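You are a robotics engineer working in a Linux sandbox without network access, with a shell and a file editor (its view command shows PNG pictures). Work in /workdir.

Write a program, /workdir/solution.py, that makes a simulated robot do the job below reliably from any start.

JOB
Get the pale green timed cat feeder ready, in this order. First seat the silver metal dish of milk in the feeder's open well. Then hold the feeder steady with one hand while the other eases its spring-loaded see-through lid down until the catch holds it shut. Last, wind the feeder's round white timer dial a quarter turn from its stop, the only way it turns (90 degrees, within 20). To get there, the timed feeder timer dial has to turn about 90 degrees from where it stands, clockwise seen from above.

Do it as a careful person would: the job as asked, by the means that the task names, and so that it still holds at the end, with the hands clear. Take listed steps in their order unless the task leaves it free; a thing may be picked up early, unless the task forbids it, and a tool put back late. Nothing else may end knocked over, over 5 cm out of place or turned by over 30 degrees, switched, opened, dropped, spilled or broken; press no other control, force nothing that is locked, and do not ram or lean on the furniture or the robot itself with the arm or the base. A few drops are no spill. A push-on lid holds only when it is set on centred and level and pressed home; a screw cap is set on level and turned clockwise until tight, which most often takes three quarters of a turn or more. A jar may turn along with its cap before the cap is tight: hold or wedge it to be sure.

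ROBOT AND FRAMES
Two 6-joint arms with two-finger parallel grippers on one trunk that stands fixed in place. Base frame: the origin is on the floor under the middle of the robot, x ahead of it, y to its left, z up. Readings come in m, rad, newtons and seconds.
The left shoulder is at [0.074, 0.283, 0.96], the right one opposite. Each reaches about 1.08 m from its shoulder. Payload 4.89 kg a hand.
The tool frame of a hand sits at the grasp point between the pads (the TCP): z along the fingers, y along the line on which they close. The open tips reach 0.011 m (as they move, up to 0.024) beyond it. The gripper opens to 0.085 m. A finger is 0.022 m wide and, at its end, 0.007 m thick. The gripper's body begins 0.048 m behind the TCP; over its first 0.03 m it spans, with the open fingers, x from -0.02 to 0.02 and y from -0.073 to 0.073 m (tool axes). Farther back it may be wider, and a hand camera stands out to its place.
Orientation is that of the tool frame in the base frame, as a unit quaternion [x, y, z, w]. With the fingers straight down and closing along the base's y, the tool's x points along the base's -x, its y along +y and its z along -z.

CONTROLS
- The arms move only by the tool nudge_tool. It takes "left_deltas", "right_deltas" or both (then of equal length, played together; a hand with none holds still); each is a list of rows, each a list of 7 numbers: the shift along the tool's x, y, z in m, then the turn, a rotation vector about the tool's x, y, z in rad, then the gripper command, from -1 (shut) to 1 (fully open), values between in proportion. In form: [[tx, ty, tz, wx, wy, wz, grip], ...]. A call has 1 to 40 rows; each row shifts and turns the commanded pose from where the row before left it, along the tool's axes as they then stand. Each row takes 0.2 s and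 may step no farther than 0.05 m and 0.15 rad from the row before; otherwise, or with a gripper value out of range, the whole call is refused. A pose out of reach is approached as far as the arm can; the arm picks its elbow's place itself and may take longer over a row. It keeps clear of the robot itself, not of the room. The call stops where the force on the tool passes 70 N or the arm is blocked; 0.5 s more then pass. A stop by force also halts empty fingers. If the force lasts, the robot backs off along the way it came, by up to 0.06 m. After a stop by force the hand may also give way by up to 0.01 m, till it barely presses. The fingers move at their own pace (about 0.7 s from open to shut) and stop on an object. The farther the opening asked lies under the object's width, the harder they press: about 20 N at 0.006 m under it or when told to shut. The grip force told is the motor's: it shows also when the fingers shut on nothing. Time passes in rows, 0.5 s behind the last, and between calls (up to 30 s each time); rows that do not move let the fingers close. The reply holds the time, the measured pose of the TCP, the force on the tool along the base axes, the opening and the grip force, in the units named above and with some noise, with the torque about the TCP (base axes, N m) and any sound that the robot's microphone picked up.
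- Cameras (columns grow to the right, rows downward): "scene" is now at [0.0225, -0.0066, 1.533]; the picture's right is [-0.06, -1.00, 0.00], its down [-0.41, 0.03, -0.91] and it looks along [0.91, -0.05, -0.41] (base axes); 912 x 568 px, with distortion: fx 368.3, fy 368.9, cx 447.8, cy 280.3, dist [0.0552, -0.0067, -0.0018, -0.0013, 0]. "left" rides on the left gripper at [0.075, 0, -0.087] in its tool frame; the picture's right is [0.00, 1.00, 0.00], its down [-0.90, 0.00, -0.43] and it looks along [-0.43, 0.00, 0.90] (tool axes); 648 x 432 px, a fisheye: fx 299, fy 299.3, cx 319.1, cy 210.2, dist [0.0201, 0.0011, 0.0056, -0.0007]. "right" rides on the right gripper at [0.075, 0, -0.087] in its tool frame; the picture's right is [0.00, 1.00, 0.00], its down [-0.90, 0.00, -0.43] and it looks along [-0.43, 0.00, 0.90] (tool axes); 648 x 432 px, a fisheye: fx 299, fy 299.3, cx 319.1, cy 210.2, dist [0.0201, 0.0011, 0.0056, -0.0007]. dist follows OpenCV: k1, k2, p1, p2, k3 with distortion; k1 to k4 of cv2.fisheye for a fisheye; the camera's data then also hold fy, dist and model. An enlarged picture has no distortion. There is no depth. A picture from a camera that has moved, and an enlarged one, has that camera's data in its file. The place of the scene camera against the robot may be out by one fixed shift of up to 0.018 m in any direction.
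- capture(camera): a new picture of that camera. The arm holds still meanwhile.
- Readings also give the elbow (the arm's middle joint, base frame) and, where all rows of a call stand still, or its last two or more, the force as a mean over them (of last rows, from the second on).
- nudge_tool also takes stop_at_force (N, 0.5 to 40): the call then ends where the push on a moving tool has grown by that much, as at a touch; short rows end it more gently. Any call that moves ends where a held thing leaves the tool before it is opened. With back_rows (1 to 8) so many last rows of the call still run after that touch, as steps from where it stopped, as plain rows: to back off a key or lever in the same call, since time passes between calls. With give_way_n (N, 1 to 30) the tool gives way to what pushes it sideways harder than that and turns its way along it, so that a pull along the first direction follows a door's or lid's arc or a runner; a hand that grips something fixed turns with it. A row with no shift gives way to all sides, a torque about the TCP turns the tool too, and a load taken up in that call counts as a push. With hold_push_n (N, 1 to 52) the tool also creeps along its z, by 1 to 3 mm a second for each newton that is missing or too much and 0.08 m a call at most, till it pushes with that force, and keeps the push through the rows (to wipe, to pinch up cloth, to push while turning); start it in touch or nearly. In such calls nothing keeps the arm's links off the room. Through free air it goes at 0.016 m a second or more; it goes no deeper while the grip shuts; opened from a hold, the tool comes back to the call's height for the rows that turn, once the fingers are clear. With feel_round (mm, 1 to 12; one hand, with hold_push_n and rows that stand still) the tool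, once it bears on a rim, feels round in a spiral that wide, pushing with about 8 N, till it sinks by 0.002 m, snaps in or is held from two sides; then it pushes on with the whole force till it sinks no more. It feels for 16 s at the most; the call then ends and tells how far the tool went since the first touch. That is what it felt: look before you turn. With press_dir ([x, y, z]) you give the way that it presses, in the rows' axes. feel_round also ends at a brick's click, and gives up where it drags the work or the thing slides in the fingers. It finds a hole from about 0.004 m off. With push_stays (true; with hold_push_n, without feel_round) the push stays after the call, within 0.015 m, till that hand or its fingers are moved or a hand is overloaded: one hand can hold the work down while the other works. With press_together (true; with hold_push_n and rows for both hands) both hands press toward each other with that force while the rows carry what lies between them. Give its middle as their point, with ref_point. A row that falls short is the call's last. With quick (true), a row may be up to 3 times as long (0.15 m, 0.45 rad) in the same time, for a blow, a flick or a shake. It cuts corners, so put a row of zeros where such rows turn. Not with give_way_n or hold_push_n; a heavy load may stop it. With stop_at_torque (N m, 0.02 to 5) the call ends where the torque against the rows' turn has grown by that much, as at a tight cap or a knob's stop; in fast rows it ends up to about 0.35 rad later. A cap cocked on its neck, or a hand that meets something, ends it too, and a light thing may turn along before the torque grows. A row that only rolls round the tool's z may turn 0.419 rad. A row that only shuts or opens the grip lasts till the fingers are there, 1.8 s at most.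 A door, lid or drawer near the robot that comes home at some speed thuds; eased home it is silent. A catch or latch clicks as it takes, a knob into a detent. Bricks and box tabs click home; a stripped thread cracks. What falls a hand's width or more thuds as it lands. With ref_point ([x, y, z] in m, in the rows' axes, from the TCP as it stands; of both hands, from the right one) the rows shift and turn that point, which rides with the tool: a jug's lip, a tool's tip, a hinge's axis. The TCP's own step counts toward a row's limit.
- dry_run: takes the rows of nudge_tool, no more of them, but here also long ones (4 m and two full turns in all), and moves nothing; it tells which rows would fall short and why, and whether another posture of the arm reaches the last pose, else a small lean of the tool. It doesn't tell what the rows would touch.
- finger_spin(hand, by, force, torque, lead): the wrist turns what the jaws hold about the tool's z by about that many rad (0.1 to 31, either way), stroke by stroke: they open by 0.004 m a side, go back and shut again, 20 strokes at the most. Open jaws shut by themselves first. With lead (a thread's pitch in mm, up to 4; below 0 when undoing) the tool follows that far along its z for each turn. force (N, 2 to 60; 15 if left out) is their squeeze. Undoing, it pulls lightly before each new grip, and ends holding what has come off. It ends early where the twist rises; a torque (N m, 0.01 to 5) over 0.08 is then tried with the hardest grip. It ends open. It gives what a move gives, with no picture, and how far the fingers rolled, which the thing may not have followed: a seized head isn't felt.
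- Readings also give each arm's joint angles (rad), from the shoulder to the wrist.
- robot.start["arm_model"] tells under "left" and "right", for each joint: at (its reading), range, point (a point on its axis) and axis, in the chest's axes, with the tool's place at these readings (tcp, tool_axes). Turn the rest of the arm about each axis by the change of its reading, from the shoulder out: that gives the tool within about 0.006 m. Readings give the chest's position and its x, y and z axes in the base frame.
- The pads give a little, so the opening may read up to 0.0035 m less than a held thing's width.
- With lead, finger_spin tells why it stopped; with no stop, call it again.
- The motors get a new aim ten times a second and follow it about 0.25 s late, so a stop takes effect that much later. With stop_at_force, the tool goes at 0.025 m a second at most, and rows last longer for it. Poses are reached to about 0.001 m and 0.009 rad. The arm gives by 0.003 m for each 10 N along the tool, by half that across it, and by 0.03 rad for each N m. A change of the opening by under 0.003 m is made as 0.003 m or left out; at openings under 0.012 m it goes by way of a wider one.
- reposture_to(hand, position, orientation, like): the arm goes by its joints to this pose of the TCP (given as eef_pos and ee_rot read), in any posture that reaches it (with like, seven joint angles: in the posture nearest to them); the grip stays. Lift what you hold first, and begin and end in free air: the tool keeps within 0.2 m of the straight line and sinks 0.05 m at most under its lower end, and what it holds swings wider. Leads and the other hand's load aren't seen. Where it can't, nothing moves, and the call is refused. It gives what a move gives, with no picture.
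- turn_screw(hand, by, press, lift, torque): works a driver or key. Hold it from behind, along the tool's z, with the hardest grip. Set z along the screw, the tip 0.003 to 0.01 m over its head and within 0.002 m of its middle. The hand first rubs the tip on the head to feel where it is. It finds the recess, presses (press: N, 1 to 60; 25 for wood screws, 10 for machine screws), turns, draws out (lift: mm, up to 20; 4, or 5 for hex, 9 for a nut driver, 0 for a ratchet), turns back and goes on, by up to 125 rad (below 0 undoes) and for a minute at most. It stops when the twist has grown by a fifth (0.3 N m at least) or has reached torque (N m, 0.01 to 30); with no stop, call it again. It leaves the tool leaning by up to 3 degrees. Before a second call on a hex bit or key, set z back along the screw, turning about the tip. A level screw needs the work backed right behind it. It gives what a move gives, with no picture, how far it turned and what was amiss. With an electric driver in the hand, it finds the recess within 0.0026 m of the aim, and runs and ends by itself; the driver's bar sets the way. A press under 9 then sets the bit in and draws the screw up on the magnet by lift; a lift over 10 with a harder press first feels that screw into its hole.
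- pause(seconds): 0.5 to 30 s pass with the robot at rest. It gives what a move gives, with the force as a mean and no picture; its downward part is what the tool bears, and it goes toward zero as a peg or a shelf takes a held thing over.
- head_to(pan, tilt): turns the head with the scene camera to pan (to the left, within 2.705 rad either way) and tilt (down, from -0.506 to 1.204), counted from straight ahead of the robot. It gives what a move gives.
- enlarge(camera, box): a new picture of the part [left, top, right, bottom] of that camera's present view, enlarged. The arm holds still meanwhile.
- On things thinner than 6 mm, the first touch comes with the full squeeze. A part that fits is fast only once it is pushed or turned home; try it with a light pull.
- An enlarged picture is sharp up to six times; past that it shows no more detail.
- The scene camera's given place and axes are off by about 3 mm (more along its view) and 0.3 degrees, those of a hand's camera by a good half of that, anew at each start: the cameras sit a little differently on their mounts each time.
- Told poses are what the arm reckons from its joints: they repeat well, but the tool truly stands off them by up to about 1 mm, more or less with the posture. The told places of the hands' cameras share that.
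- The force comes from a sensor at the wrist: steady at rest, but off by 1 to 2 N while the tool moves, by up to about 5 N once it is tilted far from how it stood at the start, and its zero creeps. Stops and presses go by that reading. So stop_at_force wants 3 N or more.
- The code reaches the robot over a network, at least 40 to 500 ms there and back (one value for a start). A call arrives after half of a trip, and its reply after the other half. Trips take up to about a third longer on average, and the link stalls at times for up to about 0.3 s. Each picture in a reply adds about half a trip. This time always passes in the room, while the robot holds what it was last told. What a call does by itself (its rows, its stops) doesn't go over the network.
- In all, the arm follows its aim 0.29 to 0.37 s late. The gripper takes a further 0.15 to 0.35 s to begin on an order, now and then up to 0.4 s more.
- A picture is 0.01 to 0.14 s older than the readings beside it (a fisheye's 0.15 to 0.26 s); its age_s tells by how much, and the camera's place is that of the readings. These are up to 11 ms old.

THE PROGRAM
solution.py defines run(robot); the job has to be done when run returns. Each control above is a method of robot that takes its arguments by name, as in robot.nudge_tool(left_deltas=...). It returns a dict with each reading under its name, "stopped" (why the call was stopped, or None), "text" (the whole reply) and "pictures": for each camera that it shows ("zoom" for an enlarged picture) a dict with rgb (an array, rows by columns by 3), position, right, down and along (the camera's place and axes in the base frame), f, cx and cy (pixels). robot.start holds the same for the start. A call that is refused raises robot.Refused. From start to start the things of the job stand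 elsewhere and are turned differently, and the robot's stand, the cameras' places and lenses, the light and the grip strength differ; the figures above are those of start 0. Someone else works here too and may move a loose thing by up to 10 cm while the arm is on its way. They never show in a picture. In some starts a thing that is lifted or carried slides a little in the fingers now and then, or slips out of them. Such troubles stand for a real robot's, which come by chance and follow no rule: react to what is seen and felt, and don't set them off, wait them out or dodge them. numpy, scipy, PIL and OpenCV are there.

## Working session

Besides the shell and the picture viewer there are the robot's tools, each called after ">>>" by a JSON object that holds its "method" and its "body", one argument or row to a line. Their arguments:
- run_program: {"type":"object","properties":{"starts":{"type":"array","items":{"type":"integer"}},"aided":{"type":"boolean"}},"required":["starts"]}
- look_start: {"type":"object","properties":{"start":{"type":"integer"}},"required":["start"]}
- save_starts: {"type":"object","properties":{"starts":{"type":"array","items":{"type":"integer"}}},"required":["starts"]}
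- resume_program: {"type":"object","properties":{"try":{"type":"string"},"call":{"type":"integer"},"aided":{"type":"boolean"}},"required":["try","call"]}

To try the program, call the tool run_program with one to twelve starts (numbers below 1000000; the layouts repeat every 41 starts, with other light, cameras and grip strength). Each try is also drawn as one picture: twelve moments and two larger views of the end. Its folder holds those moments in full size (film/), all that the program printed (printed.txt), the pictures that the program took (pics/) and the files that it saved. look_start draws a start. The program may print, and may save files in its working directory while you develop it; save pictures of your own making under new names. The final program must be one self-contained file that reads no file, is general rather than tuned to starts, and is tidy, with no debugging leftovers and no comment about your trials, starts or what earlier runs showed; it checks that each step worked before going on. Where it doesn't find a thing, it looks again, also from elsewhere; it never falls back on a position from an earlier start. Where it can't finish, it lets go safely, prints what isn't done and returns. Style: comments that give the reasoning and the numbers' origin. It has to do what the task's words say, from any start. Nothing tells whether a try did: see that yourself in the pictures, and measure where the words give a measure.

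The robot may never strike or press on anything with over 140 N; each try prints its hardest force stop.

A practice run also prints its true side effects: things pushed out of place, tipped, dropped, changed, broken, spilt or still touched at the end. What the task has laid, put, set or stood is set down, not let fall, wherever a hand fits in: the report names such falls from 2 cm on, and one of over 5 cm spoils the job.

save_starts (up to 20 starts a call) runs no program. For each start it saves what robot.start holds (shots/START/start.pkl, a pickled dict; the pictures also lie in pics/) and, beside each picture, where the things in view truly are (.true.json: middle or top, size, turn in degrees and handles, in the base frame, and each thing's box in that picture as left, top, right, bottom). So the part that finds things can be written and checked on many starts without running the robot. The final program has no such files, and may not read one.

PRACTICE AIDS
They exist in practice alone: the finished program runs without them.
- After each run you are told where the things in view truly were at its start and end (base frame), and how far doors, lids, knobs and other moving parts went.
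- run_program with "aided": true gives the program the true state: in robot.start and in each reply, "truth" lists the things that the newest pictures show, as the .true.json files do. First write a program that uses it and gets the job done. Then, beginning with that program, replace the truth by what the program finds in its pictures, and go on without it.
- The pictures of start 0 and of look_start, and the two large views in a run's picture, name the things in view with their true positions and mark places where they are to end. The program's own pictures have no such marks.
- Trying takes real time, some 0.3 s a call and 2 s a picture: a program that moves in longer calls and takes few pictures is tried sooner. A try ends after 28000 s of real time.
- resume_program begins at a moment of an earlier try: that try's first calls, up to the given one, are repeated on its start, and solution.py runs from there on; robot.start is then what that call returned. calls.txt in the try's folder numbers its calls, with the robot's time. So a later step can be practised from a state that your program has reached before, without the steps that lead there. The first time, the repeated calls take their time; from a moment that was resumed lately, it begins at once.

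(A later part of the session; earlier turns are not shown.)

View /workdir/v.png

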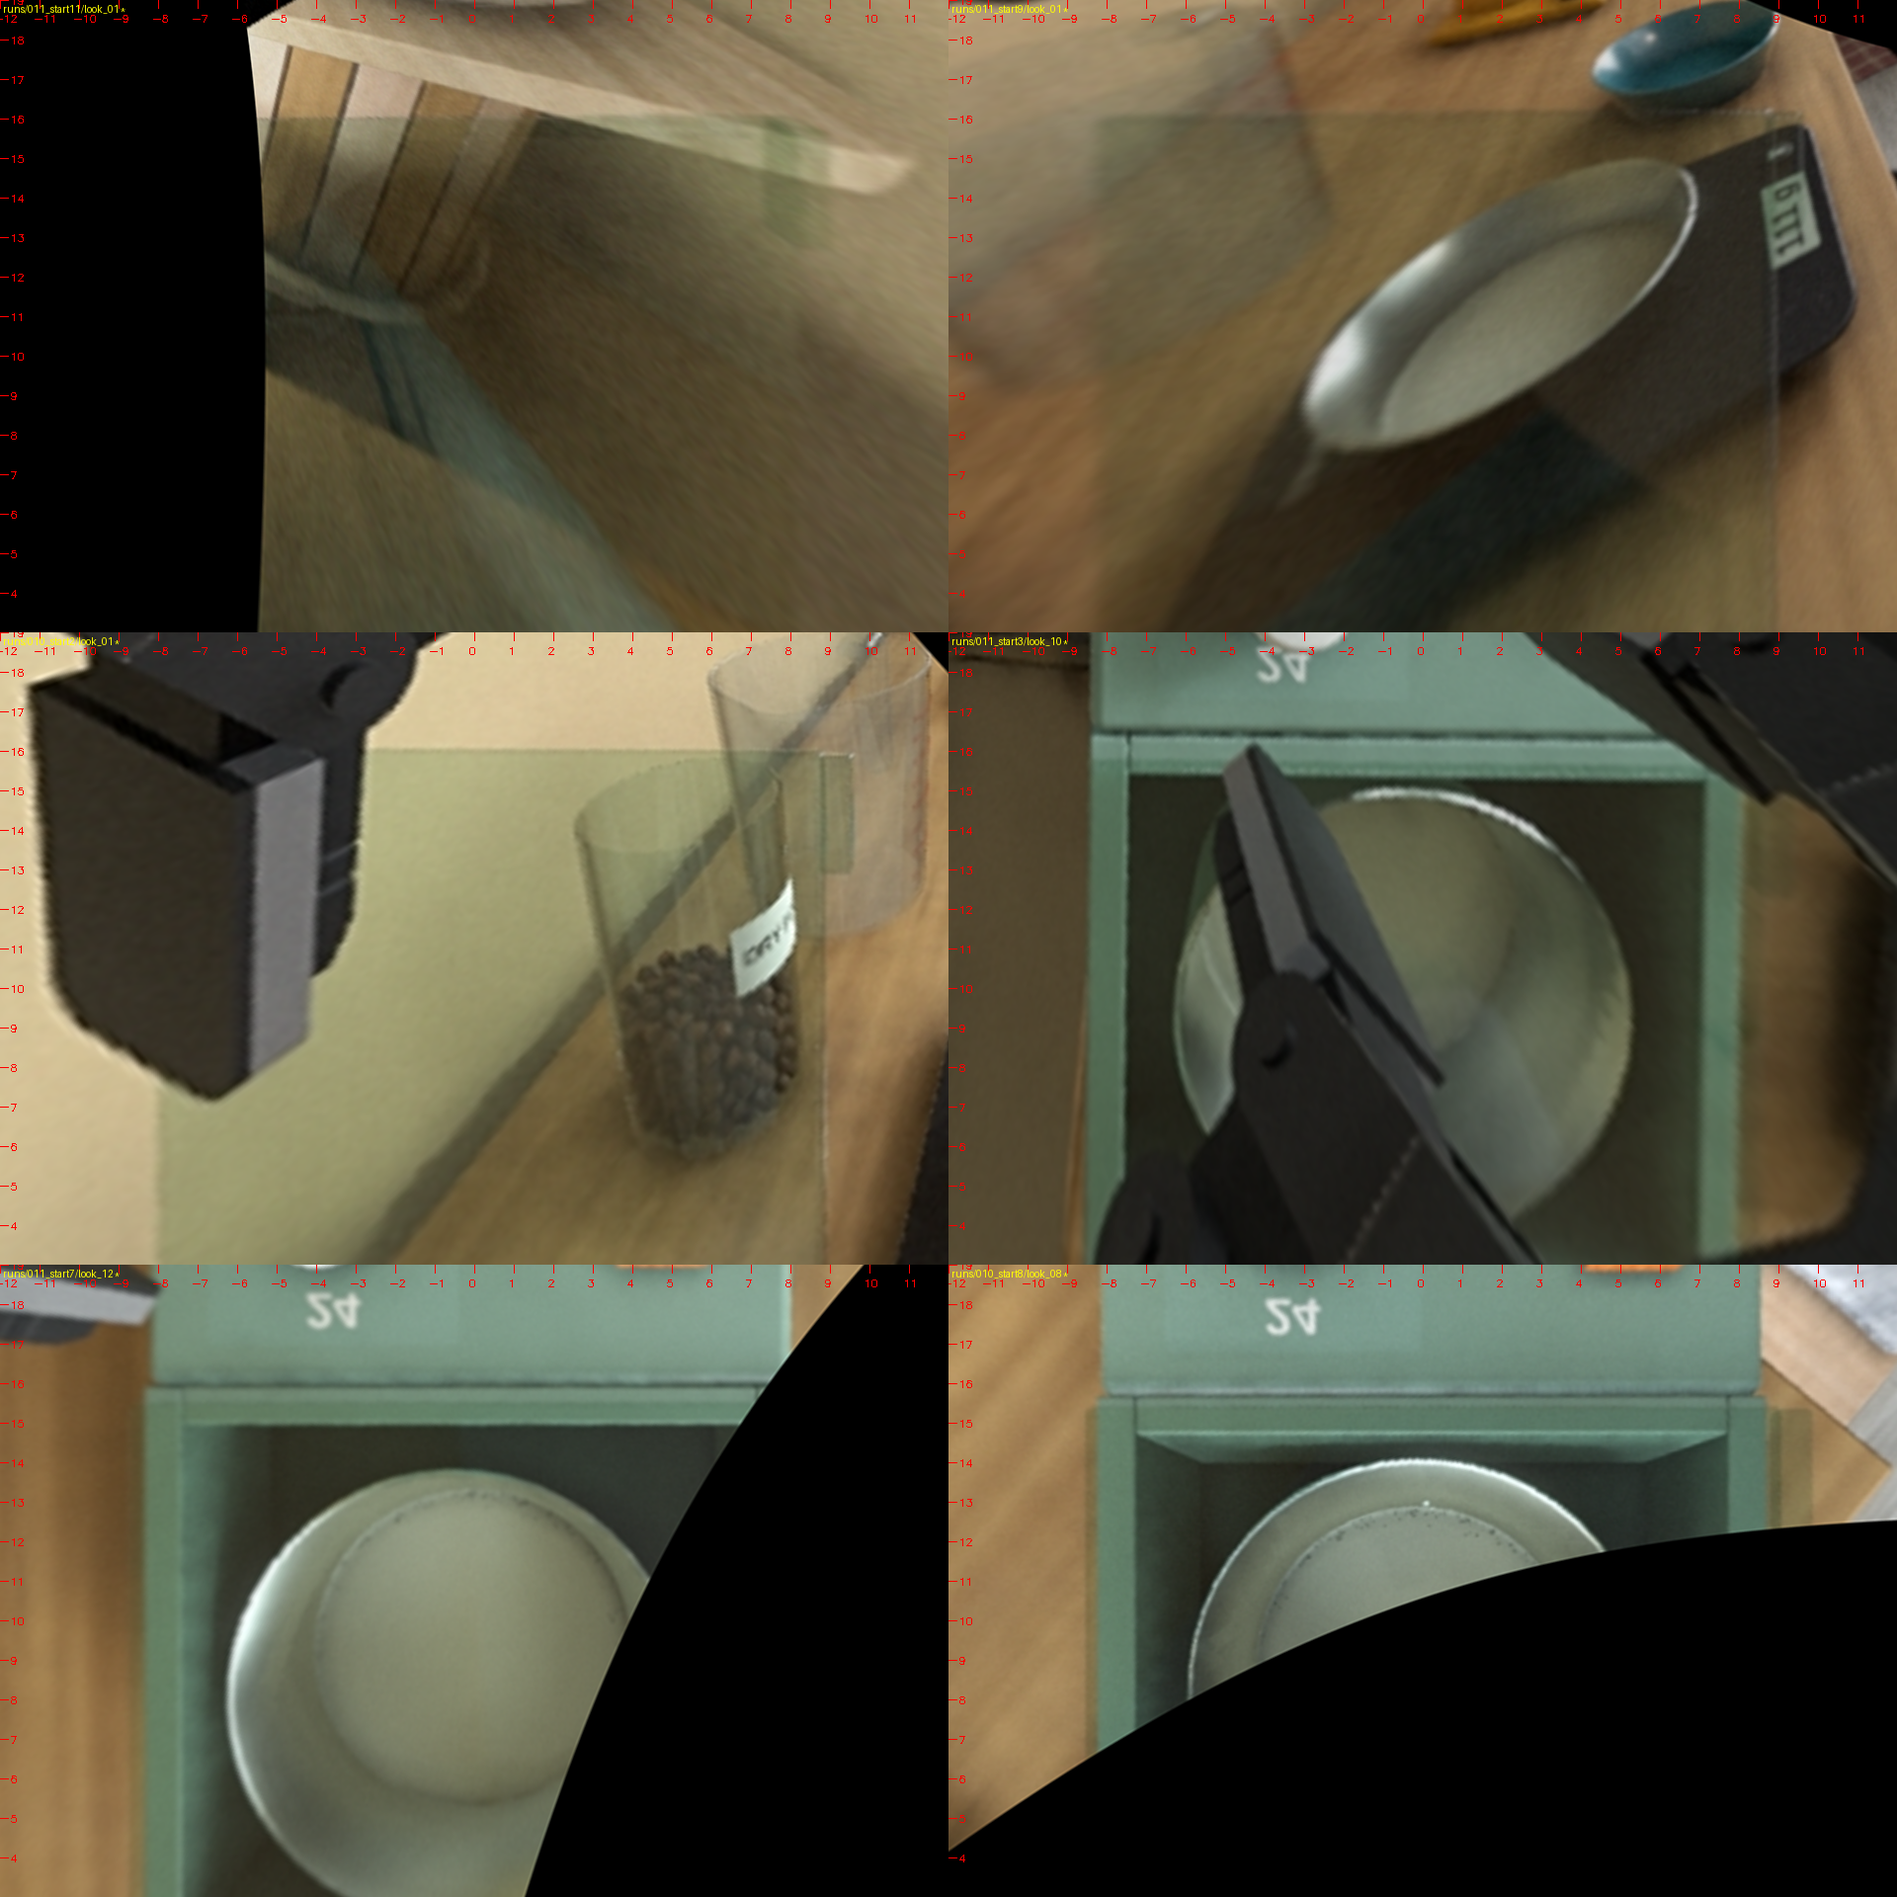

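```bash
cd /workdir && ls && cat build.sh && wc -l src/*.py && cat src/a_model.py
```

```text
build.sh
cal.py
corner_test.py
corners.pkl
corners2.pkl
dev.py
dish.txt
lib0.py
lid.txt
lk.py
m0.png
m1.png
m2.png
m3.png
mont.py
o1.txt
o2.txt
o_corner.py
o_dial.py
o_lid.py
offl.py
pics
ps.py
ps2.py
ps3.py
runs
shots
sol_debug_v1.py
solution.py
src
src_bak1
start0
t1.py
t2.py
t3.py
tab.py
v.png
v0.png
v1.png
#!/bin/bash
# build.sh aided|debug|final
cd /workdir
case $1 in
aided) cat src/a_model.py src/b_plan.py src/c_rig.py src/d_aided.py src/e_job.py src/z_debug.py > solution.py;;
debug) cat src/a_model.py src/b_plan.py src/c_rig.py src/d_sight.py src/e_job.py src/z_debug.py src/z_sight.py > solution.py;;
final) cat src/a_model.py src/b_plan.py src/c_rig.py src/d_sight.py src/e_job.py > solution.py;;
esac
python3 -c "import ast;ast.parse(open('solution.py').read())" && wc -l solution.py
  311 src/a_model.py
  355 src/b_plan.py
   85 src/c_rig.py
   51 src/d_aided.py
  266 src/d_sight.py
  407 src/e_job.py
   27 src/z_debug.py
   33 src/z_sight.py
 1535 total
"""Get the timed cat feeder ready: seat the dish, shut the lid, wind the dial.

The feeder stands at any turn near the end of the arms' reach, so no fixed
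choice of hand or tool direction serves. The program finds the things in its
pictures, searches for hand poses that a model of the arms can reach without
touching anything, and checks each step by touch, sound or sight.
Lengths are in m and angles in rad.
"""
from collections import namedtuple
from functools import partial

import cv2
import numpy as np
from scipy.spatial.transform import Rotation, Slerp

UP = np.array([0.0, 0.0, 1.0])
HANDS = ("left", "right")
OTHER = {"left": "right", "right": "left"}
rad = np.radians

# Sizes of the things, measured in enlarged pictures. The feeder's frame lies
# under its middle at floor height: x to the right and y to the hinge, as seen
# from its controls.
COUNTER_Z = 0.800
SCALE_Z = 0.818
DECK_Z = 0.860                                   # top of the feeder's body
BODY_X, BODY_FRONT, BODY_BACK = 0.085, -0.125, 0.122
WELL = np.array([0.0, 0.040, 0.811])             # middle of the well's floor
WELL_X, WELL_Y = 0.075, 0.070                    # half of its inner size
KEY = np.array([0.050, -0.080, 0.865])           # top of the orange catch key
KEY_X, KEY_Y = 0.012, 0.009
DIAL = np.array([-0.035, -0.083, 0.8755])        # middle of the knob's head
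DIAL_R, DIAL_TOP = 0.014, 0.878
HINGE = np.array([0.0, 0.121, 0.865])
LID_LENGTH, LID_X, LID_HALF_THICK, LID_TAB = 0.158, 0.083, 0.0025, 0.012
LID_OPEN = rad(105)
DISH_R, DISH_FOOT_R, DISH_HEIGHT = 0.0632, 0.051, 0.040
DISH_WALL = rad(17.5)                            # outward lean of its wall

JAW_MAX = 0.085
DISH_JAW = 0.030       # open round the dish's wall: 13 mm to spare on each side
RELEASE_JAW = 0.013    # all that the well's corner leaves room for
DIAL_JAW = 0.046       # 9 mm to spare on each side of the knob
DISH_BITE = 0.023      # deeper, and the finger's knuckle lands on the feeder


class GiveUp(Exception):
    """The job can't be carried on."""


# ------------------------------------------------------------------ geometry

def vec(x, y, z):
    return np.stack(np.broadcast_arrays(x, y, z), -1).astype(float)


def unit(v):
    return v / (np.linalg.norm(v, axis=-1, keepdims=True) + 1e-12)


def dot(a, b):
    return (a * b).sum(-1)


def turn(axis, angle):
    """Rotation matrices about the x, y or z axis (0, 1, 2), for any array of angles."""
    angle = np.asarray(angle, float)
    i, j = (axis + 1) % 3, (axis + 2) % 3
    m = np.zeros(angle.shape + (3, 3))
    m[..., axis, axis] = 1
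    m[..., i, i] = m[..., j, j] = np.cos(angle)
    m[..., j, i] = np.sin(angle)
    m[..., i, j] = -np.sin(angle)
    return m


def pointing(bearing, tilt, roll=0.0):
    """A tool tilted from straight down toward a bearing; with no roll its camera trails."""
    return turn(2, bearing) @ turn(1, np.pi - np.asarray(tilt)) @ turn(2, roll)


def wrap(angle):
    return (angle + np.pi) % (2 * np.pi) - np.pi


def ring(radius, count):
    a = np.arange(count) * 2 * np.pi / count
    return radius * vec(np.cos(a), np.sin(a), 0)


def placed(feeder, points):
    """Feeder-frame points in the base frame, for a feeder pose (x, y, turn)."""
    return np.asarray(points) @ turn(2, feeder[2]).T + [feeder[0], feeder[1], 0]


def local(feeder, points):
    """The reverse of placed."""
    return (np.asarray(points) - [feeder[0], feeder[1], 0]) @ turn(2, feeder[2])


# A box whose edges along its own z are rounded; fully rounded it is a cylinder.
Solid = namedtuple("Solid", "centre axes half rounding")


def box(low, high, feeder=(0, 0, 0), rounding=0.0):
    low, high = np.array(low, float), np.array(high, float)
    return Solid(placed(feeder, (low + high) / 2), turn(2, feeder[2]), (high - low) / 2, rounding)


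def post(centre, radius, top, feeder=(0, 0, 0)):
    x, y = centre[:2]
    return box((x - radius, y - radius, 0), (x + radius, y + radius, top), feeder, radius)


def distance(points, solids):
    """Signed distance from each point to the nearest of the solids."""
    flat = np.ascontiguousarray(points.reshape(-1, 3).T, np.float32)
    nearest = np.full(flat.shape[1], 9, np.float32)
    for s in solids:
        axes = s.axes.T.astype(np.float32)
        reach = np.float32(s.half - [s.rounding, s.rounding, 0])[:, None]
        x, y, z = np.abs(axes @ flat - np.float32(s.centre @ s.axes)[:, None]) - reach
        side = corner_distance(x, y) - np.float32(s.rounding)
        np.minimum(nearest, corner_distance(side, z), out=nearest)
    return nearest.reshape(points.shape[:-1])


def corner_distance(a, b):
    outside = np.sqrt(np.maximum(a, 0) ** 2 + np.maximum(b, 0) ** 2)
    return outside + np.minimum(np.maximum(a, b), 0)


def room_solids(corner):
    """What stands round the work, from the front left corner of the counter."""
    at = (corner[0], corner[1], 0)
    return [box((0.44, -2, 0), (1, 2, 2), at),               # wall
            box((0.255, -2, 1.31), (1, -0.22, 2), at),       # shelf and its brackets
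            box((0.005, 0.11, 0), (1, 1, 0.89), at),         # cat tree
            post((0.24, 0.35), 0.2, 1.0, at),                # basket on it
            post((0.36, -0.365), 0.04, 0.94, at),            # kibble jar
            post((0.345, -0.58), 0.11, 0.945, at),           # where the jug stands
            box((0, -1.5, 0), (1, 0, COUNTER_Z), at)]


def on_counter(corner, points):
    """How far the points lie inside the counter's front and left edges."""
    return np.minimum(points[..., 0] - corner[0], corner[1] - points[..., 1])


def body_solid(feeder):
    return box((-BODY_X, BODY_FRONT, 0), (BODY_X, BODY_BACK, DECK_Z), feeder)


def wall_solids(feeder):
    """The feeder's body with its well left hollow."""
    front, back = WELL[1] - WELL_Y, WELL[1] + WELL_Y
    return [box((-BODY_X, BODY_FRONT, 0), (BODY_X, front, DECK_Z), feeder),
            box((-BODY_X, back, 0), (BODY_X, BODY_BACK, DECK_Z), feeder),
            box((-BODY_X, front, 0), (-WELL_X, back, DECK_Z), feeder),
            box((WELL_X, front, 0), (BODY_X, back, DECK_Z), feeder)]


def key_solid(feeder):
    return box(KEY - [KEY_X, KEY_Y, 0.01], KEY + [KEY_X, KEY_Y, 0], feeder)


def dial_solid(feeder):
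    return post(DIAL, DIAL_R, DIAL_TOP, feeder)


def lid_point(across, radius, angle):
    """A point in the lid's plane, in the feeder's frame."""
    return HINGE + vec(across, -radius * np.cos(angle), radius * np.sin(angle))


def lid_solid(feeder, angle):
    return Solid(placed(feeder, lid_point(LID_TAB / 2, LID_LENGTH / 2, angle)),
                 turn(2, feeder[2]) @ turn(0, -angle),
                 np.array([LID_X + LID_TAB / 2, LID_LENGTH / 2, LID_HALF_THICK]), 0.0)


def lid_sweep(feeder):
    """The cylinder in which the lid swings."""
    return Solid(placed(feeder, HINGE + [LID_TAB / 2, 0, 0]), turn(2, feeder[2]) @ turn(1, np.pi / 2),
                 np.array([LID_LENGTH, LID_LENGTH, LID_X + LID_TAB / 2]), LID_LENGTH)


def feeder_solids(feeder, lid_angle):
    return [body_solid(feeder), key_solid(feeder), dial_solid(feeder), lid_solid(feeder, lid_angle)]


# ---------------------------------------------------------------- the robot

def tip_reach(jaw):
    """How far the fingertips stand beyond the TCP; they swing on links of 57 mm."""
    return np.sqrt(0.0572 ** 2 - (jaw / 2 - 0.0052) ** 2) - 0.033


# Which of the balls that stand for an arm are its fingers, and its camera.
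TIPS, FINGERS, BEHIND_FINGERS, CAMERA = slice(0, 8), slice(0, 16), slice(16, None), 36


def hand_balls(jaw):
    """Balls (x, y, z, radius) that fill the gripper, in its tool frame."""
    h, tip = jaw / 2, tip_reach(jaw)
    elbow_y, elbow_z = 0.057 + h / 4, -0.067 - 0.3 * h
    fourfold = [(0.007, h + 0.0035, tip - 0.004, 0.004),          # pad
                (0.0045, h + 0.0065, tip - 0.0135, 0.0065),
                (0.0045, h + 0.0065, tip - 0.024, 0.0065),
                (0.0045, h + 0.0065, tip - 0.034, 0.0065),
                (0.009, h + 0.008, tip - 0.045, 0.007),           # knuckles
                (0.008, h + 0.0255, tip - 0.049, 0.0065),
                (0.009, h / 2 + 0.011, -0.042, 0.011),            # links
                (0.007, (h + 0.0255 + elbow_y) / 2, (tip - 0.049 + elbow_z) / 2, 0.01),
                (0.007, elbow_y, elbow_z, 0.01)]
    balls = [(i * x, j * y, z, r) for x, y, z, r in fourfold for i in (1, -1) for j in (1, -1)]
    balls += [(0.083, 0, -0.104, 0.023), (-0.043, 0, -0.104, 0.022),   # camera, box opposite
              (0, 0.022, -0.076, 0.022), (0, -0.022, -0.076, 0.022)]   # palm
    balls += [(0, 0, z, 0.04) for z in (-0.125, -0.16, -0.2, -0.24, -0.275)]
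    return np.array(balls)


# joints: heading, shoulder, elbow, pitch of the wrist link, wrist bend, roll.
# spare: what is left of the reach. balls, radii: the arm's bulk.
Posture = namedtuple("Posture", "joints spare balls radii")


class Arm:
    """One arm with its elbow up and its wrist link ahead, as it stands at the start."""

    # Link lengths and sideways offsets, as robot.start["arm_model"] gives them.
    UPPER, FORE, LINK, HAND = 0.425, 0.392, 0.100, 0.242
    UPPER_IN, FORE_IN, WRIST_IN = 0.138, 0.007, 0.134
    ROLL_LIMIT = 3.054

    def __init__(self, hand, start):
        self.side = 1 if hand == "left" else -1
        self.base = np.add(start["chest position"], start["arm_model"][hand]["point"][0])

    def bearing(self, point):
        return np.arctan2(point[1] - self.base[1], point[0] - self.base[0])

    def solve(self, position, axes):
        """Joints and spare reach for arrays of tool poses."""
        z = axes[..., 2]
        wrist = position - self.HAND * z - self.base
        out = np.maximum(np.hypot(wrist[..., 0], wrist[..., 1]), self.WRIST_IN)
        heading = np.arctan2(wrist[..., 1], wrist[..., 0]) + self.side * np.arcsin(self.WRIST_IN / out)
        ahead, left = vec(np.cos(heading), np.sin(heading), 0), vec(-np.sin(heading), np.cos(heading), 0)
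        link = unit(np.cross(z, left))
        end = wrist - self.LINK * link
        far, high = dot(end, ahead), end[..., 2]
        span = np.hypot(far, high)
        a, b = self.UPPER, self.FORE
        elbow = np.arccos(np.clip((span ** 2 - a * a - b * b) / (2 * a * b), -1, 1))
        shoulder = np.arctan2(far, high) - np.arctan2(b * np.sin(elbow), a + b * np.cos(elbow))
        pitch = np.arctan2(-link[..., 2], dot(link, ahead))
        bend = np.arccos(np.clip(dot(z, left), -1, 1))
        roll = np.arctan2(dot(axes[..., 1], link), -dot(axes[..., 0], link))
        return np.stack([heading, shoulder, elbow, pitch, bend, roll], -1), a + b - span

    def links(self, joints):
        heading, shoulder, elbow, pitch = np.moveaxis(joints, -1, 0)[:4]
        ahead, left = vec(np.cos(heading), np.sin(heading), 0), vec(-np.sin(heading), np.cos(heading), 0)

        def from_upright(angle):
            return ahead * np.sin(angle)[..., None] + UP * np.cos(angle)[..., None]

        return left, from_upright(shoulder), from_upright(shoulder + elbow), from_upright(pitch + np.pi / 2)

    def pose(self, joints):
        """The tool's position and axes for arrays of joints."""
        left, upper, fore, link = self.links(joints)
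        bend, roll = joints[..., 4, None], joints[..., 5, None]
        z = np.sin(bend) * np.cross(left, link) + np.cos(bend) * left
        x = -link * np.cos(roll) - np.cross(z, link) * np.sin(roll)
        position = (self.base + self.UPPER * upper + self.FORE * fore - self.side * self.WRIST_IN * left
                    + self.LINK * link + self.HAND * z)
        return position, np.stack([x, np.cross(z, x), z], -1)

    def posture(self, position, axes, jaw):
        joints, spare = self.solve(position, axes)
        left, upper, fore, link = self.links(joints)
        inward = -self.side * left
        hand = hand_balls(jaw)
        # Rows: how far along the upper arm, forearm, inward and wrist link; then the radius.
        limbs = np.array(
            [(u, 0, self.UPPER_IN, 0, 0.055) for u in (0.25, 0.34, self.UPPER)]
            + [(self.UPPER, 0, i, 0, 0.058) for i in (0.02, 0.08)]
            + [(self.UPPER, f, self.FORE_IN, 0, 0.042) for f in np.linspace(0.09, self.FORE, 7)]
            + [(self.UPPER, self.FORE, i, 0, 0.042) for i in (-0.012, 0.05, 0.095)]
            + [(self.UPPER, self.FORE, self.WRIST_IN, k, 0.042) for k in (-0.02, 0.02, 0.06)])
        balls = np.concatenate([position[..., None, :] + hand[:, :3] @ np.swapaxes(axes, -1, -2),
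                                self.base + limbs[:, :4] @ np.stack([upper, fore, inward, link], -2)], -2)
        return Posture(joints, spare, balls, np.r_[hand[:, 3], limbs[:, 4]])


def gaps(posture, solids):
    """The clearance of each of an arm's balls."""
    return distance(posture.balls, solids) - posture.radii


def gap_between(one, other):
    """The least clearance between two arms."""
    a, b = np.float32(one.balls), np.float32(other.balls)
    square = a @ np.swapaxes(-2 * b, -1, -2)
    square += dot(a, a)[..., :, None]
    square += dot(b, b)[..., None, :]
    apart = np.sqrt(np.maximum(square, 0, out=square), out=square)
    apart -= np.float32(one.radii[:, None] + other.radii)
    return apart.min((-1, -2))
```

```bash
cd /workdir && cat src/b_plan.py
```

```text
# ------------------------------------------------------------------ planning
# A plan is judged by its margins: each is 0 at a limit and 1 where there is
# room enough. All functions here take a whole batch of candidates at once.

Plan = namedtuple("Plan", "cost worst values")


def search(judge, low, high, rng, first=600, size=120, rounds=14):
    """Cross-entropy search in a box; judge gives (list of margins, further cost)."""
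    low, high = np.array(low, float), np.array(high, float)

    def rate(shares):
        margins, extra = judge(low + shares * (high - low))
        margins = np.stack([np.reshape(m, (len(shares), -1)).min(1) for m in margins], 1)
        # Comfort is traded freely; a margin near its limit weighs much more.
        cost = np.maximum(1 - margins, 0) ** 2 + 10 * np.maximum(0.3 - margins, 0)
        return np.column_stack([cost.sum(1) + extra, margins.min(1), shares])

    pool = rate(rng.random((first, len(low))))
    for _ in range(rounds):
        pool = pool[np.argsort(pool[:, 0])[:size // 5]]
        elite = pool[:, 2:]
        # Children of the best few, spread as the elite is: several basins can live on.
        parents = elite[rng.integers(len(elite) // 2, size=size)]
        steps = elite[rng.integers(len(elite), size=size)] - elite[rng.integers(len(elite), size=size)]
        children = parents + steps * rng.random((size, 1)) + rng.normal(0, 0.01, parents.shape)
        pool = np.vstack([pool, rate(np.clip(children, 0, 1))])
    best = pool[pool[:, 0].argmin()]
    return Plan(best[0], best[1], low + best[2:] * (high - low))


def best_plan(searches, attempts=3, good=0.5):
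    """The best (choice, plan) of a dict of searches, searching again while it is tight."""
    found = []
    for _ in range(attempts):
        found += [(choice, run_search()) for choice, run_search in searches.items()]
        choice, plan = min(found, key=lambda f: (f[1].worst < 0, f[1].cost))
        if plan.worst > good:
            break
    return (choice, plan) if plan.worst >= 0 else (None, None)


def reach_margins(posture):
    """Margins of a run of poses against the arm's reach and joint limits."""
    bend, roll = posture.joints[..., 4], posture.joints[..., 5]
    # The roll can't pass through its half turn; a jump in it shows such a pass.
    jump = np.abs(np.diff(roll, axis=-1, prepend=roll[..., :1]))
    return [(posture.spare - 0.003) / 0.015,
            (1.2 - np.abs(bend - np.pi / 2)) / 0.2,          # well off the wrist's singular bends
            np.minimum((Arm.ROLL_LIMIT - 0.05 - np.abs(roll)) / 0.2, (2.5 - jump) / 2)]


def room_margin(posture, corner):
    """The fingers may come close to the counter; the rest stays above the bowl and scale too."""
    gap = gaps(posture, room_solids(corner))
    gap[..., FINGERS] += 0.015
    return (gap - 0.012) / 0.02


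def dish_grip(foot, azimuth, lean, side):
    """The tool pose that pinches the wall of a level dish, whose foot is at foot.

    The pads lie flat on the sloping wall at that azimuth, so the dish stays level.
    lean swings the hand about the line between the pads; side puts the camera to
    the one or the other side.
    """
    upright = turn(2, azimuth) @ turn(1, np.pi + DISH_WALL) @ turn(2, side * np.pi / 2)
    axes = upright @ turn(1, lean)
    rim = foot + (DISH_R - 0.001) * vec(np.cos(azimuth), np.sin(azimuth), 0) + DISH_HEIGHT * UP
    bite = rim + (DISH_BITE - 0.01) * upright[..., 2]
    return bite - (tip_reach(0) - 0.01) * axes[..., 2], axes


def seat_of(feeder, azimuth):
    """Where the dish's foot goes: 3 mm off the well's middle, to leave the outer finger room."""
    return placed(feeder, WELL) - 0.003 * vec(np.cos(azimuth), np.sin(azimuth), 0)


HOVER_Z = DECK_Z + 0.022    # the dish's foot clears the feeder even if it slides in the fingers
BACK_OFF = 0.07             # how far a hand stands back along its fingers before and after a grip


def carry_height(feeder, places, start_z):
    """The foot's height: low, so that a slip is harmless, and rising at 45 degrees to the feeder."""
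    ramps = [top - np.maximum(distance(places, [solid]) - DISH_R - 0.015, 0)
             for solid, top in ((body_solid(feeder), HOVER_Z), (dial_solid(feeder), DIAL_TOP + 0.018))]
    return np.maximum(np.maximum(*ramps), max(start_z, SCALE_Z) + 0.022)


def curve(start, end, bends, count):
    """Points of a Bezier curve that leaves the straight line by two bends."""
    t = np.linspace(0, 1, count)[:, None]
    first, second = np.split(bends[..., None, :], 2, -1)
    return start + t * (end - start) + 3 * t * (1 - t) * ((1 - t) * first + t * second)


def judge_route(bends, dish, feeder, corner):
    """The dish's way to the well, seen from above: short, over the counter and clear of the lid."""
    ends = dish[:2], placed(feeder, WELL)[:2]
    x, y = np.moveaxis(curve(*ends, bends, 24), -1, 0)
    middle = vec(x, y, HOVER_Z + DISH_HEIGHT / 2)
    gap = distance(middle, [lid_solid(feeder, LID_OPEN)] + room_solids(corner)[:-1]) - DISH_R
    length = np.hypot(np.diff(x), np.diff(y)).sum(1)
    overhang = np.maximum(0.05 - on_counter(corner, middle).min(1), 0)
    return [(gap - 0.004) / 0.022], 3 * length + 10 * overhang


def plan_routes(dish, feeder, corner, rng):
    """The straight way if it is free, else one on the near and one on the far side of the lid."""
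    def judge(bends):
        return judge_route(bends, dish, feeder, corner)

    if judge(np.zeros((1, 4)))[0][0].min() > 0.7:
        return [np.zeros(4)]
    return [search(judge, [low, -0.2] * 2, [high, 0.3] * 2, rng, rounds=10).values
            for low, high in ((-0.45, 0), (0, 0.2))]


def carry_path(values, dish, feeder, count):
    """Places of the dish's foot and azimuths of the grip from the pick to above the well."""
    pick, put = values[..., None, :1], values[..., None, 1:2]
    seat = seat_of(feeder, put[..., 0])[..., :2]
    x, y = np.moveaxis(curve(dish[:2], seat, values[..., 5:], count), -1, 0)
    feet = vec(x, y, carry_height(feeder, vec(x, y, COUNTER_Z), dish[2]))
    return feet, curve(pick, put, values[..., 3:5], count)[..., 0]


def plan_dish(arm, side, route, dish, feeder, corner, rng, held=None):
    """Search the grip's azimuth at the pick, in the well and on the way, its lean, and the way itself.

    For a dish that is in the fingers already, held gives the azimuth and the lean.
    """
    solids = feeder_solids(feeder, LID_OPEN)

    def judge(values):
        pick, put, lean = values[:, :1], values[:, 1:2], values[:, 2:3]
        back = np.array([0, BACK_OFF / 2, BACK_OFF])[:, None]
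        feet, azimuths = carry_path(values, dish, feeder, 14)
        taking = carrying = arm.posture(*dish_grip(feet, azimuths, lean, side), 0.004)
        if held is None:
            p, axes = dish_grip(dish, pick, lean, side)
            taking = arm.posture(p - back * axes[..., 2], np.repeat(axes, 3, 1), DISH_JAW)
        p, axes = dish_grip(seat_of(feeder, put), put, lean, side)
        leaving = arm.posture(p - back * axes[..., 2], np.repeat(axes, 3, 1), RELEASE_JAW)
        runs = (taking, carrying, leaving)
        walls = gaps(leaving, wall_solids(feeder))
        margins, cost = judge_route(values[:, 5:], dish, feeder, corner)
        margins += list(np.min([[m.min(1) for m in reach_margins(run)] for run in runs], 0))
        margins += [np.concatenate([room_margin(run, corner) for run in runs], 1),
                    (gaps(taking, solids) - 0.004) / 0.012,
                    (gaps(carrying, solids) - 0.005) / 0.015,
                    (gaps(leaving, solids[1:]) - 0.003) / 0.012,
                    (walls[..., FINGERS] - 0.0005) / 0.006,
                    (walls[..., BEHIND_FINGERS] + 0.006) / 0.007]
        swing = np.abs(np.diff(azimuths, axis=1)).sum(1)
        return margins, cost + 0.15 * swing + 1.5 * lean[:, 0] ** 2

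    near_sides = [arm.bearing(place) + np.pi for place in (dish, feeder)]
    middle = np.r_[near_sides, 0, 0, 0, route]
    spread = np.r_[2.4, 2.4, 0.7, 1.5, 1.5, [0.1] * 4]
    if held is not None:
        middle[[0, 2]], spread[[0, 2]] = held, 0
    return search(judge, middle - spread, middle + spread, rng, size=90, rounds=22)


NOSE = 0.016          # the shut fingertips act as a ball this far beyond the TCP,
NOSE_R = 0.009        # of about this radius
HOLD_RISE = 0.04      # the holding hand comes straight down from this high


def nose_pose(point, axes):
    return point - NOSE * axes[..., 2], axes


def hold_pose(values, feeder):
    """The pose of the hand whose shut fingertips rest on the feeder's deck."""
    x, y, bearing, tilt, roll = np.moveaxis(values, -1, 0)[:5]
    return nose_pose(placed(feeder, vec(x, y, DECK_Z + NOSE_R)), pointing(bearing, tilt, roll))


def lid_path(values, feeder, shares):
    """Poses of the hand whose fingertips go round the hinge from behind the lid to its top."""
    values = values[..., None]
    # The hand changes its stance late, when the lid lies well under the fingers.
    stance = values[..., 6:11, :] + shares ** 2 * values[..., 11:16, :]
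    across, radius, bearing, tilt, roll = np.moveaxis(stance, -2, 0)
    angle = values[..., 5, :] * (1 - shares) + shares * (NOSE_R + LID_HALF_THICK) / radius
    return nose_pose(placed(feeder, lid_point(across, radius, angle)), pointing(bearing, tilt, roll))


def lid_angles(posture, feeder):
    """For each of an arm's balls, the angle at which it would stop the opening lid."""
    x, y, z = np.moveaxis(local(feeder, posture.balls) - HINGE, -1, 0)
    radius = np.hypot(y, z)
    beyond = np.hypot(np.maximum(np.abs(x) - LID_X, 0), np.maximum(radius - LID_LENGTH, 0))
    bulk = np.sqrt(np.maximum(posture.radii ** 2 - beyond ** 2, 0))
    angle = np.arctan2(z, -y) % (2 * np.pi) - (bulk + LID_HALF_THICK) / radius
    return np.where(bulk > 0, angle, np.pi)


def plan_lid(holder, pusher, lid_angle, feeder, corner, rng):
    """Search where one hand presses on the deck, and the other hand's way with the lid."""
    solids = feeder_solids(feeder, lid_angle)
    shares = np.linspace(0, 1, 8)

    def judge(values):
        p, axes = hold_pose(values[:, None], feeder)
        hold = holder.posture(p + [[0, 0, 0], [0, 0, HOLD_RISE]], np.repeat(axes, 2, 1), 0)
        held = hold._replace(balls=hold.balls[:, :1])
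        p, axes = lid_path(values, feeder, shares)
        nose = local(feeder, p + NOSE * axes[..., 2]) - HINGE
        way = np.concatenate([p[:, :1] - BACK_OFF * axes[:, :1, :, 2], p, p[:, -1:] + HOLD_RISE * UP], 1)
        push = pusher.posture(way, axes[:, np.r_[0, :len(shares), -1]], 0)
        entry, end = push._replace(balls=push.balls[:, :2]), push._replace(balls=push.balls[:, -2])
        stops = lid_angles(push._replace(balls=push.balls[:, 1:-1]), feeder)
        radius = np.hypot(nose[..., 1], nose[..., 2])
        # How far the lid runs ahead of the fingertips. Where this lead grows, the lid's
        # edge has to slide up the hand at a flat angle, and can wedge there.
        lead = (np.arctan2(nose[..., 2], -nose[..., 1]) - stops.min(-1))[:, :-1] * radius[:, :-1]
        inside = np.minimum(LID_LENGTH - radius, LID_X - np.abs(nose[..., 0]))
        margins = reach_margins(hold) + reach_margins(push) + [
            room_margin(hold, corner), room_margin(push, corner),
            (gaps(hold, solids[1:3]) - 0.006) / 0.008,                     # off the key and the dial
            (gaps(hold, [lid_sweep(feeder)]) - 0.004) / 0.008,
            (gaps(held, solids[:1])[..., BEHIND_FINGERS] - 0.002) / 0.008,
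            (on_counter(corner, hold.balls[:, 0, 0]) + 0.02) / 0.04,       # no press on an overhang
            (gaps(entry, solids) - 0.003) / 0.006,
            (gaps(end, feeder_solids(feeder, 0))[..., BEHIND_FINGERS] - 0.002) / 0.008,
            (gaps(push, solids[1:3]) - 0.006) / 0.008,
            (inside - 0.002 - 0.006 * shares) / 0.008, (radius - 0.05) / 0.05,
            (0.06 - lead) / 0.035, (0.005 - np.diff(lead, axis=1)) / 0.005,
            (gap_between(push._replace(balls=push.balls[:, 1::2]), held) - 0.012) / 0.025,
            (gap_between(end, hold._replace(balls=hold.balls[:, 0])) - 0.012) / 0.025]
        return margins, 0.2 * values[:, 3] ** 2 + 0.1 * (values[:, 13:] ** 2).sum(1)

    hold_way, push_way = holder.bearing(feeder), pusher.bearing(feeder)
    ranges = [(-0.07, 0.07), (-0.112, -0.05), (hold_way - 1.5, hold_way + 1.5), (0, 1.2), (-np.pi, np.pi),
              (lid_angle + rad(5), lid_angle + rad(35)),
              (-0.08, 0.08), (0.07, 0.156), (push_way - 1.3, push_way + 1.3), (0, 1.3), (-np.pi, np.pi),
              (-0.08, 0.08), (-0.05, 0.05), (-0.7, 0.7), (-0.6, 0.6), (-1, 1)]
    return search(judge, *np.transpose(ranges), rng, size=100, rounds=45)


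LID_DRAWN = rad(72)   # friction in the hinge holds the lid down to about 53 degrees


def draw_path(values, feeder, angles):
    """Poses of an open hand whose far finger hooks over the lid's top edge and goes with it."""
    across, bearing, tilt, flip = np.moveaxis(values, -1, 0)[..., None]
    z = pointing(bearing, tilt)[..., 2]
    behind = unit(np.cross(turn(2, feeder[2])[:, 0], z))     # square to the edge, toward the hooking finger
    y = behind * np.sign(flip)[..., None]
    edge = placed(feeder, lid_point(across, LID_LENGTH, angles + LID_HALF_THICK / LID_LENGTH))
    position = edge - behind * JAW_MAX / 2 - z * (tip_reach(JAW_MAX) - 0.014)
    return position, np.repeat(np.stack([np.cross(y, z), y, z], -1), len(angles), -3)


DRAW_ANGLES = np.linspace(LID_OPEN + rad(6), LID_DRAWN, 6)


def plan_draw(arm, held, feeder, corner, rng):
    """Search how to draw a lid forward that leans away beyond the reach of the shut fingers."""
    closing = turn(2, feeder[2]) @ turn(0, -LID_OPEN) @ -UP

    def judge(values):
        p, axes = draw_path(values, feeder, DRAW_ANGLES)
        back = p[:, [0, -1]] - BACK_OFF * axes[:, :1, :, 2]
        way = np.concatenate([back[:, :1], p, back[:, 1:]], 1)
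        run = arm.posture(way, axes[:, :1].repeat(way.shape[1], 1), JAW_MAX)
        entry, end = run._replace(balls=run.balls[:, :2]), run._replace(balls=run.balls[:, -2:])
        margins = reach_margins(run) + [
            room_margin(run, corner), (gap_between(run, held) - 0.012) / 0.025,
            (gaps(entry, [lid_solid(feeder, LID_OPEN)]) - 0.002) / 0.008,
            (gaps(end, [lid_solid(feeder, LID_DRAWN)])[..., BEHIND_FINGERS] - 0.003) / 0.008,
            (np.abs(axes[:, 0, :, 1] @ closing) - 0.35) / 0.3]       # the pad has to face the way it pulls
        return margins, 0

    way = arm.bearing(feeder)
    return search(judge, [-0.06, way - 1, 0, -1], [0.06, way + 1, 1.1, 1], rng, first=400, size=60, rounds=10)


def dial_path(values, feeder, angles):
    """Poses of a hand that holds the knob's head and has turned it clockwise by these angles."""
    bearing, tilt = values[..., :1], values[..., 1:2]
    axes = pointing(bearing - angles, tilt)
    # The pads meet the head 8 mm from their tips; tilted, their corners need a little more height.
    rise = np.maximum(DECK_Z + 0.003 + 0.008 * np.cos(tilt) + 0.01 * np.sin(tilt) - DIAL[2], 0)
    head = placed(feeder, DIAL) + rise[..., None] * UP
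    return head - (tip_reach(2 * DIAL_R) - 0.008) * axes[..., 2], axes


DIAL_RISE = 0.05


def plan_dial(arm, feeder, corner, stroke, rng):
    """Search the bearing and tilt from which one stroke turns the dial that far."""
    solids = feeder_solids(feeder, 0)

    def judge(values):
        p, axes = dial_path(values, feeder, np.linspace(0, stroke, 7))
        way = np.concatenate([p[:, :1] + DIAL_RISE * UP, p, p[:, -1:] + DIAL_RISE * UP], 1)
        run = arm.posture(way, axes[:, np.r_[0, :7, -1]], DIAL_JAW)
        margins = reach_margins(run) + [room_margin(run, corner),
                                        (gaps(run, solids)[..., BEHIND_FINGERS] - 0.003) / 0.01]
        return margins, values[:, 1] ** 2

    way = arm.bearing(feeder) + stroke / 2
    return search(judge, [way - 1.5, 0], [way + 1.5, 1.0], rng, first=300, size=60, rounds=8)


def plan_view(arm, target, way, solids, other, corner, rng):
    """Search a pose from which a hand's camera looks down at the target, about along a bearing."""
    def judge(values):
        run = arm.posture(*view_pose(values[:, None], target), JAW_MAX)
        margins = reach_margins(run) + [room_margin(run, corner), (gaps(run, solids) - 0.02) / 0.03,
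                                        (gap_between(run, other) - 0.02) / 0.04]
        return margins, ((values - [way, 0.55, 0.3]) ** 2) @ [1, 1, 20]

    return search(judge, [way - 1, 0.2, 0.25], [way + 1, 1.1, 0.5], rng, first=300, size=50, rounds=6)


def view_pose(values, target):
    """The tool pose whose camera sees the target from a bearing, a slant and a distance."""
    bearing, slant, far = np.moveaxis(values, -1, 0)
    # The camera leans 0.44 rad toward the fingers. Aiming 0.24 above its middle keeps them off the target.
    axes = pointing(bearing, slant - 0.2)
    lens = target - far[..., None] * pointing(bearing, slant)[..., 2]
    return lens - axes @ [0.075, 0, -0.087], axes


def plan_way(arm, start, goal, jaw, solids, other, rng):
    """Search a way through free air between two sets of joints; by the joints it stays in reach."""
    steps = np.arange(24)

    def judge(bends):
        joints = curve(start, goal, bends, len(steps))
        position, axes = arm.pose(joints)
        run = arm.posture(position, axes, jaw)
        clear = np.minimum(gaps(run, solids).min(-1), gap_between(run, other) - 0.005)
        # Near its ends the way can't have much more room than they have.
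        first, last = np.maximum(clear[0, [0, -1]], 0.002)
        wanted = np.minimum(np.minimum(first + 0.003 * steps, last + 0.003 * steps[::-1]), 0.045)
        lowest = min(position[0, [0, -1], 2])
        margins = [(clear / wanted)[:, 1:-1] * 1.5 - 0.5, (position[..., 2] - lowest + 0.03) / 0.025,
                   joints[..., 2] / min(start[2], goal[2], 0.4) * 2 - 1,
                   (Arm.ROLL_LIMIT - np.abs(joints[..., 5])) / 0.05,
                   (1.35 - np.abs(joints[..., 4] - np.pi / 2)) / 0.15]
        return margins, 0.3 * (bends ** 2).sum(1)

    if min(np.min(m) for m in judge(np.zeros((1, 12)))[0]) > 0.8:
        return Plan(0, 1, np.zeros(12))
    spread = np.tile([0.35, 0.6, 0.9, 0.7, 0.5, 0.6], 2)
    return search(judge, -spread, spread, rng, first=300, size=60, rounds=14)
```

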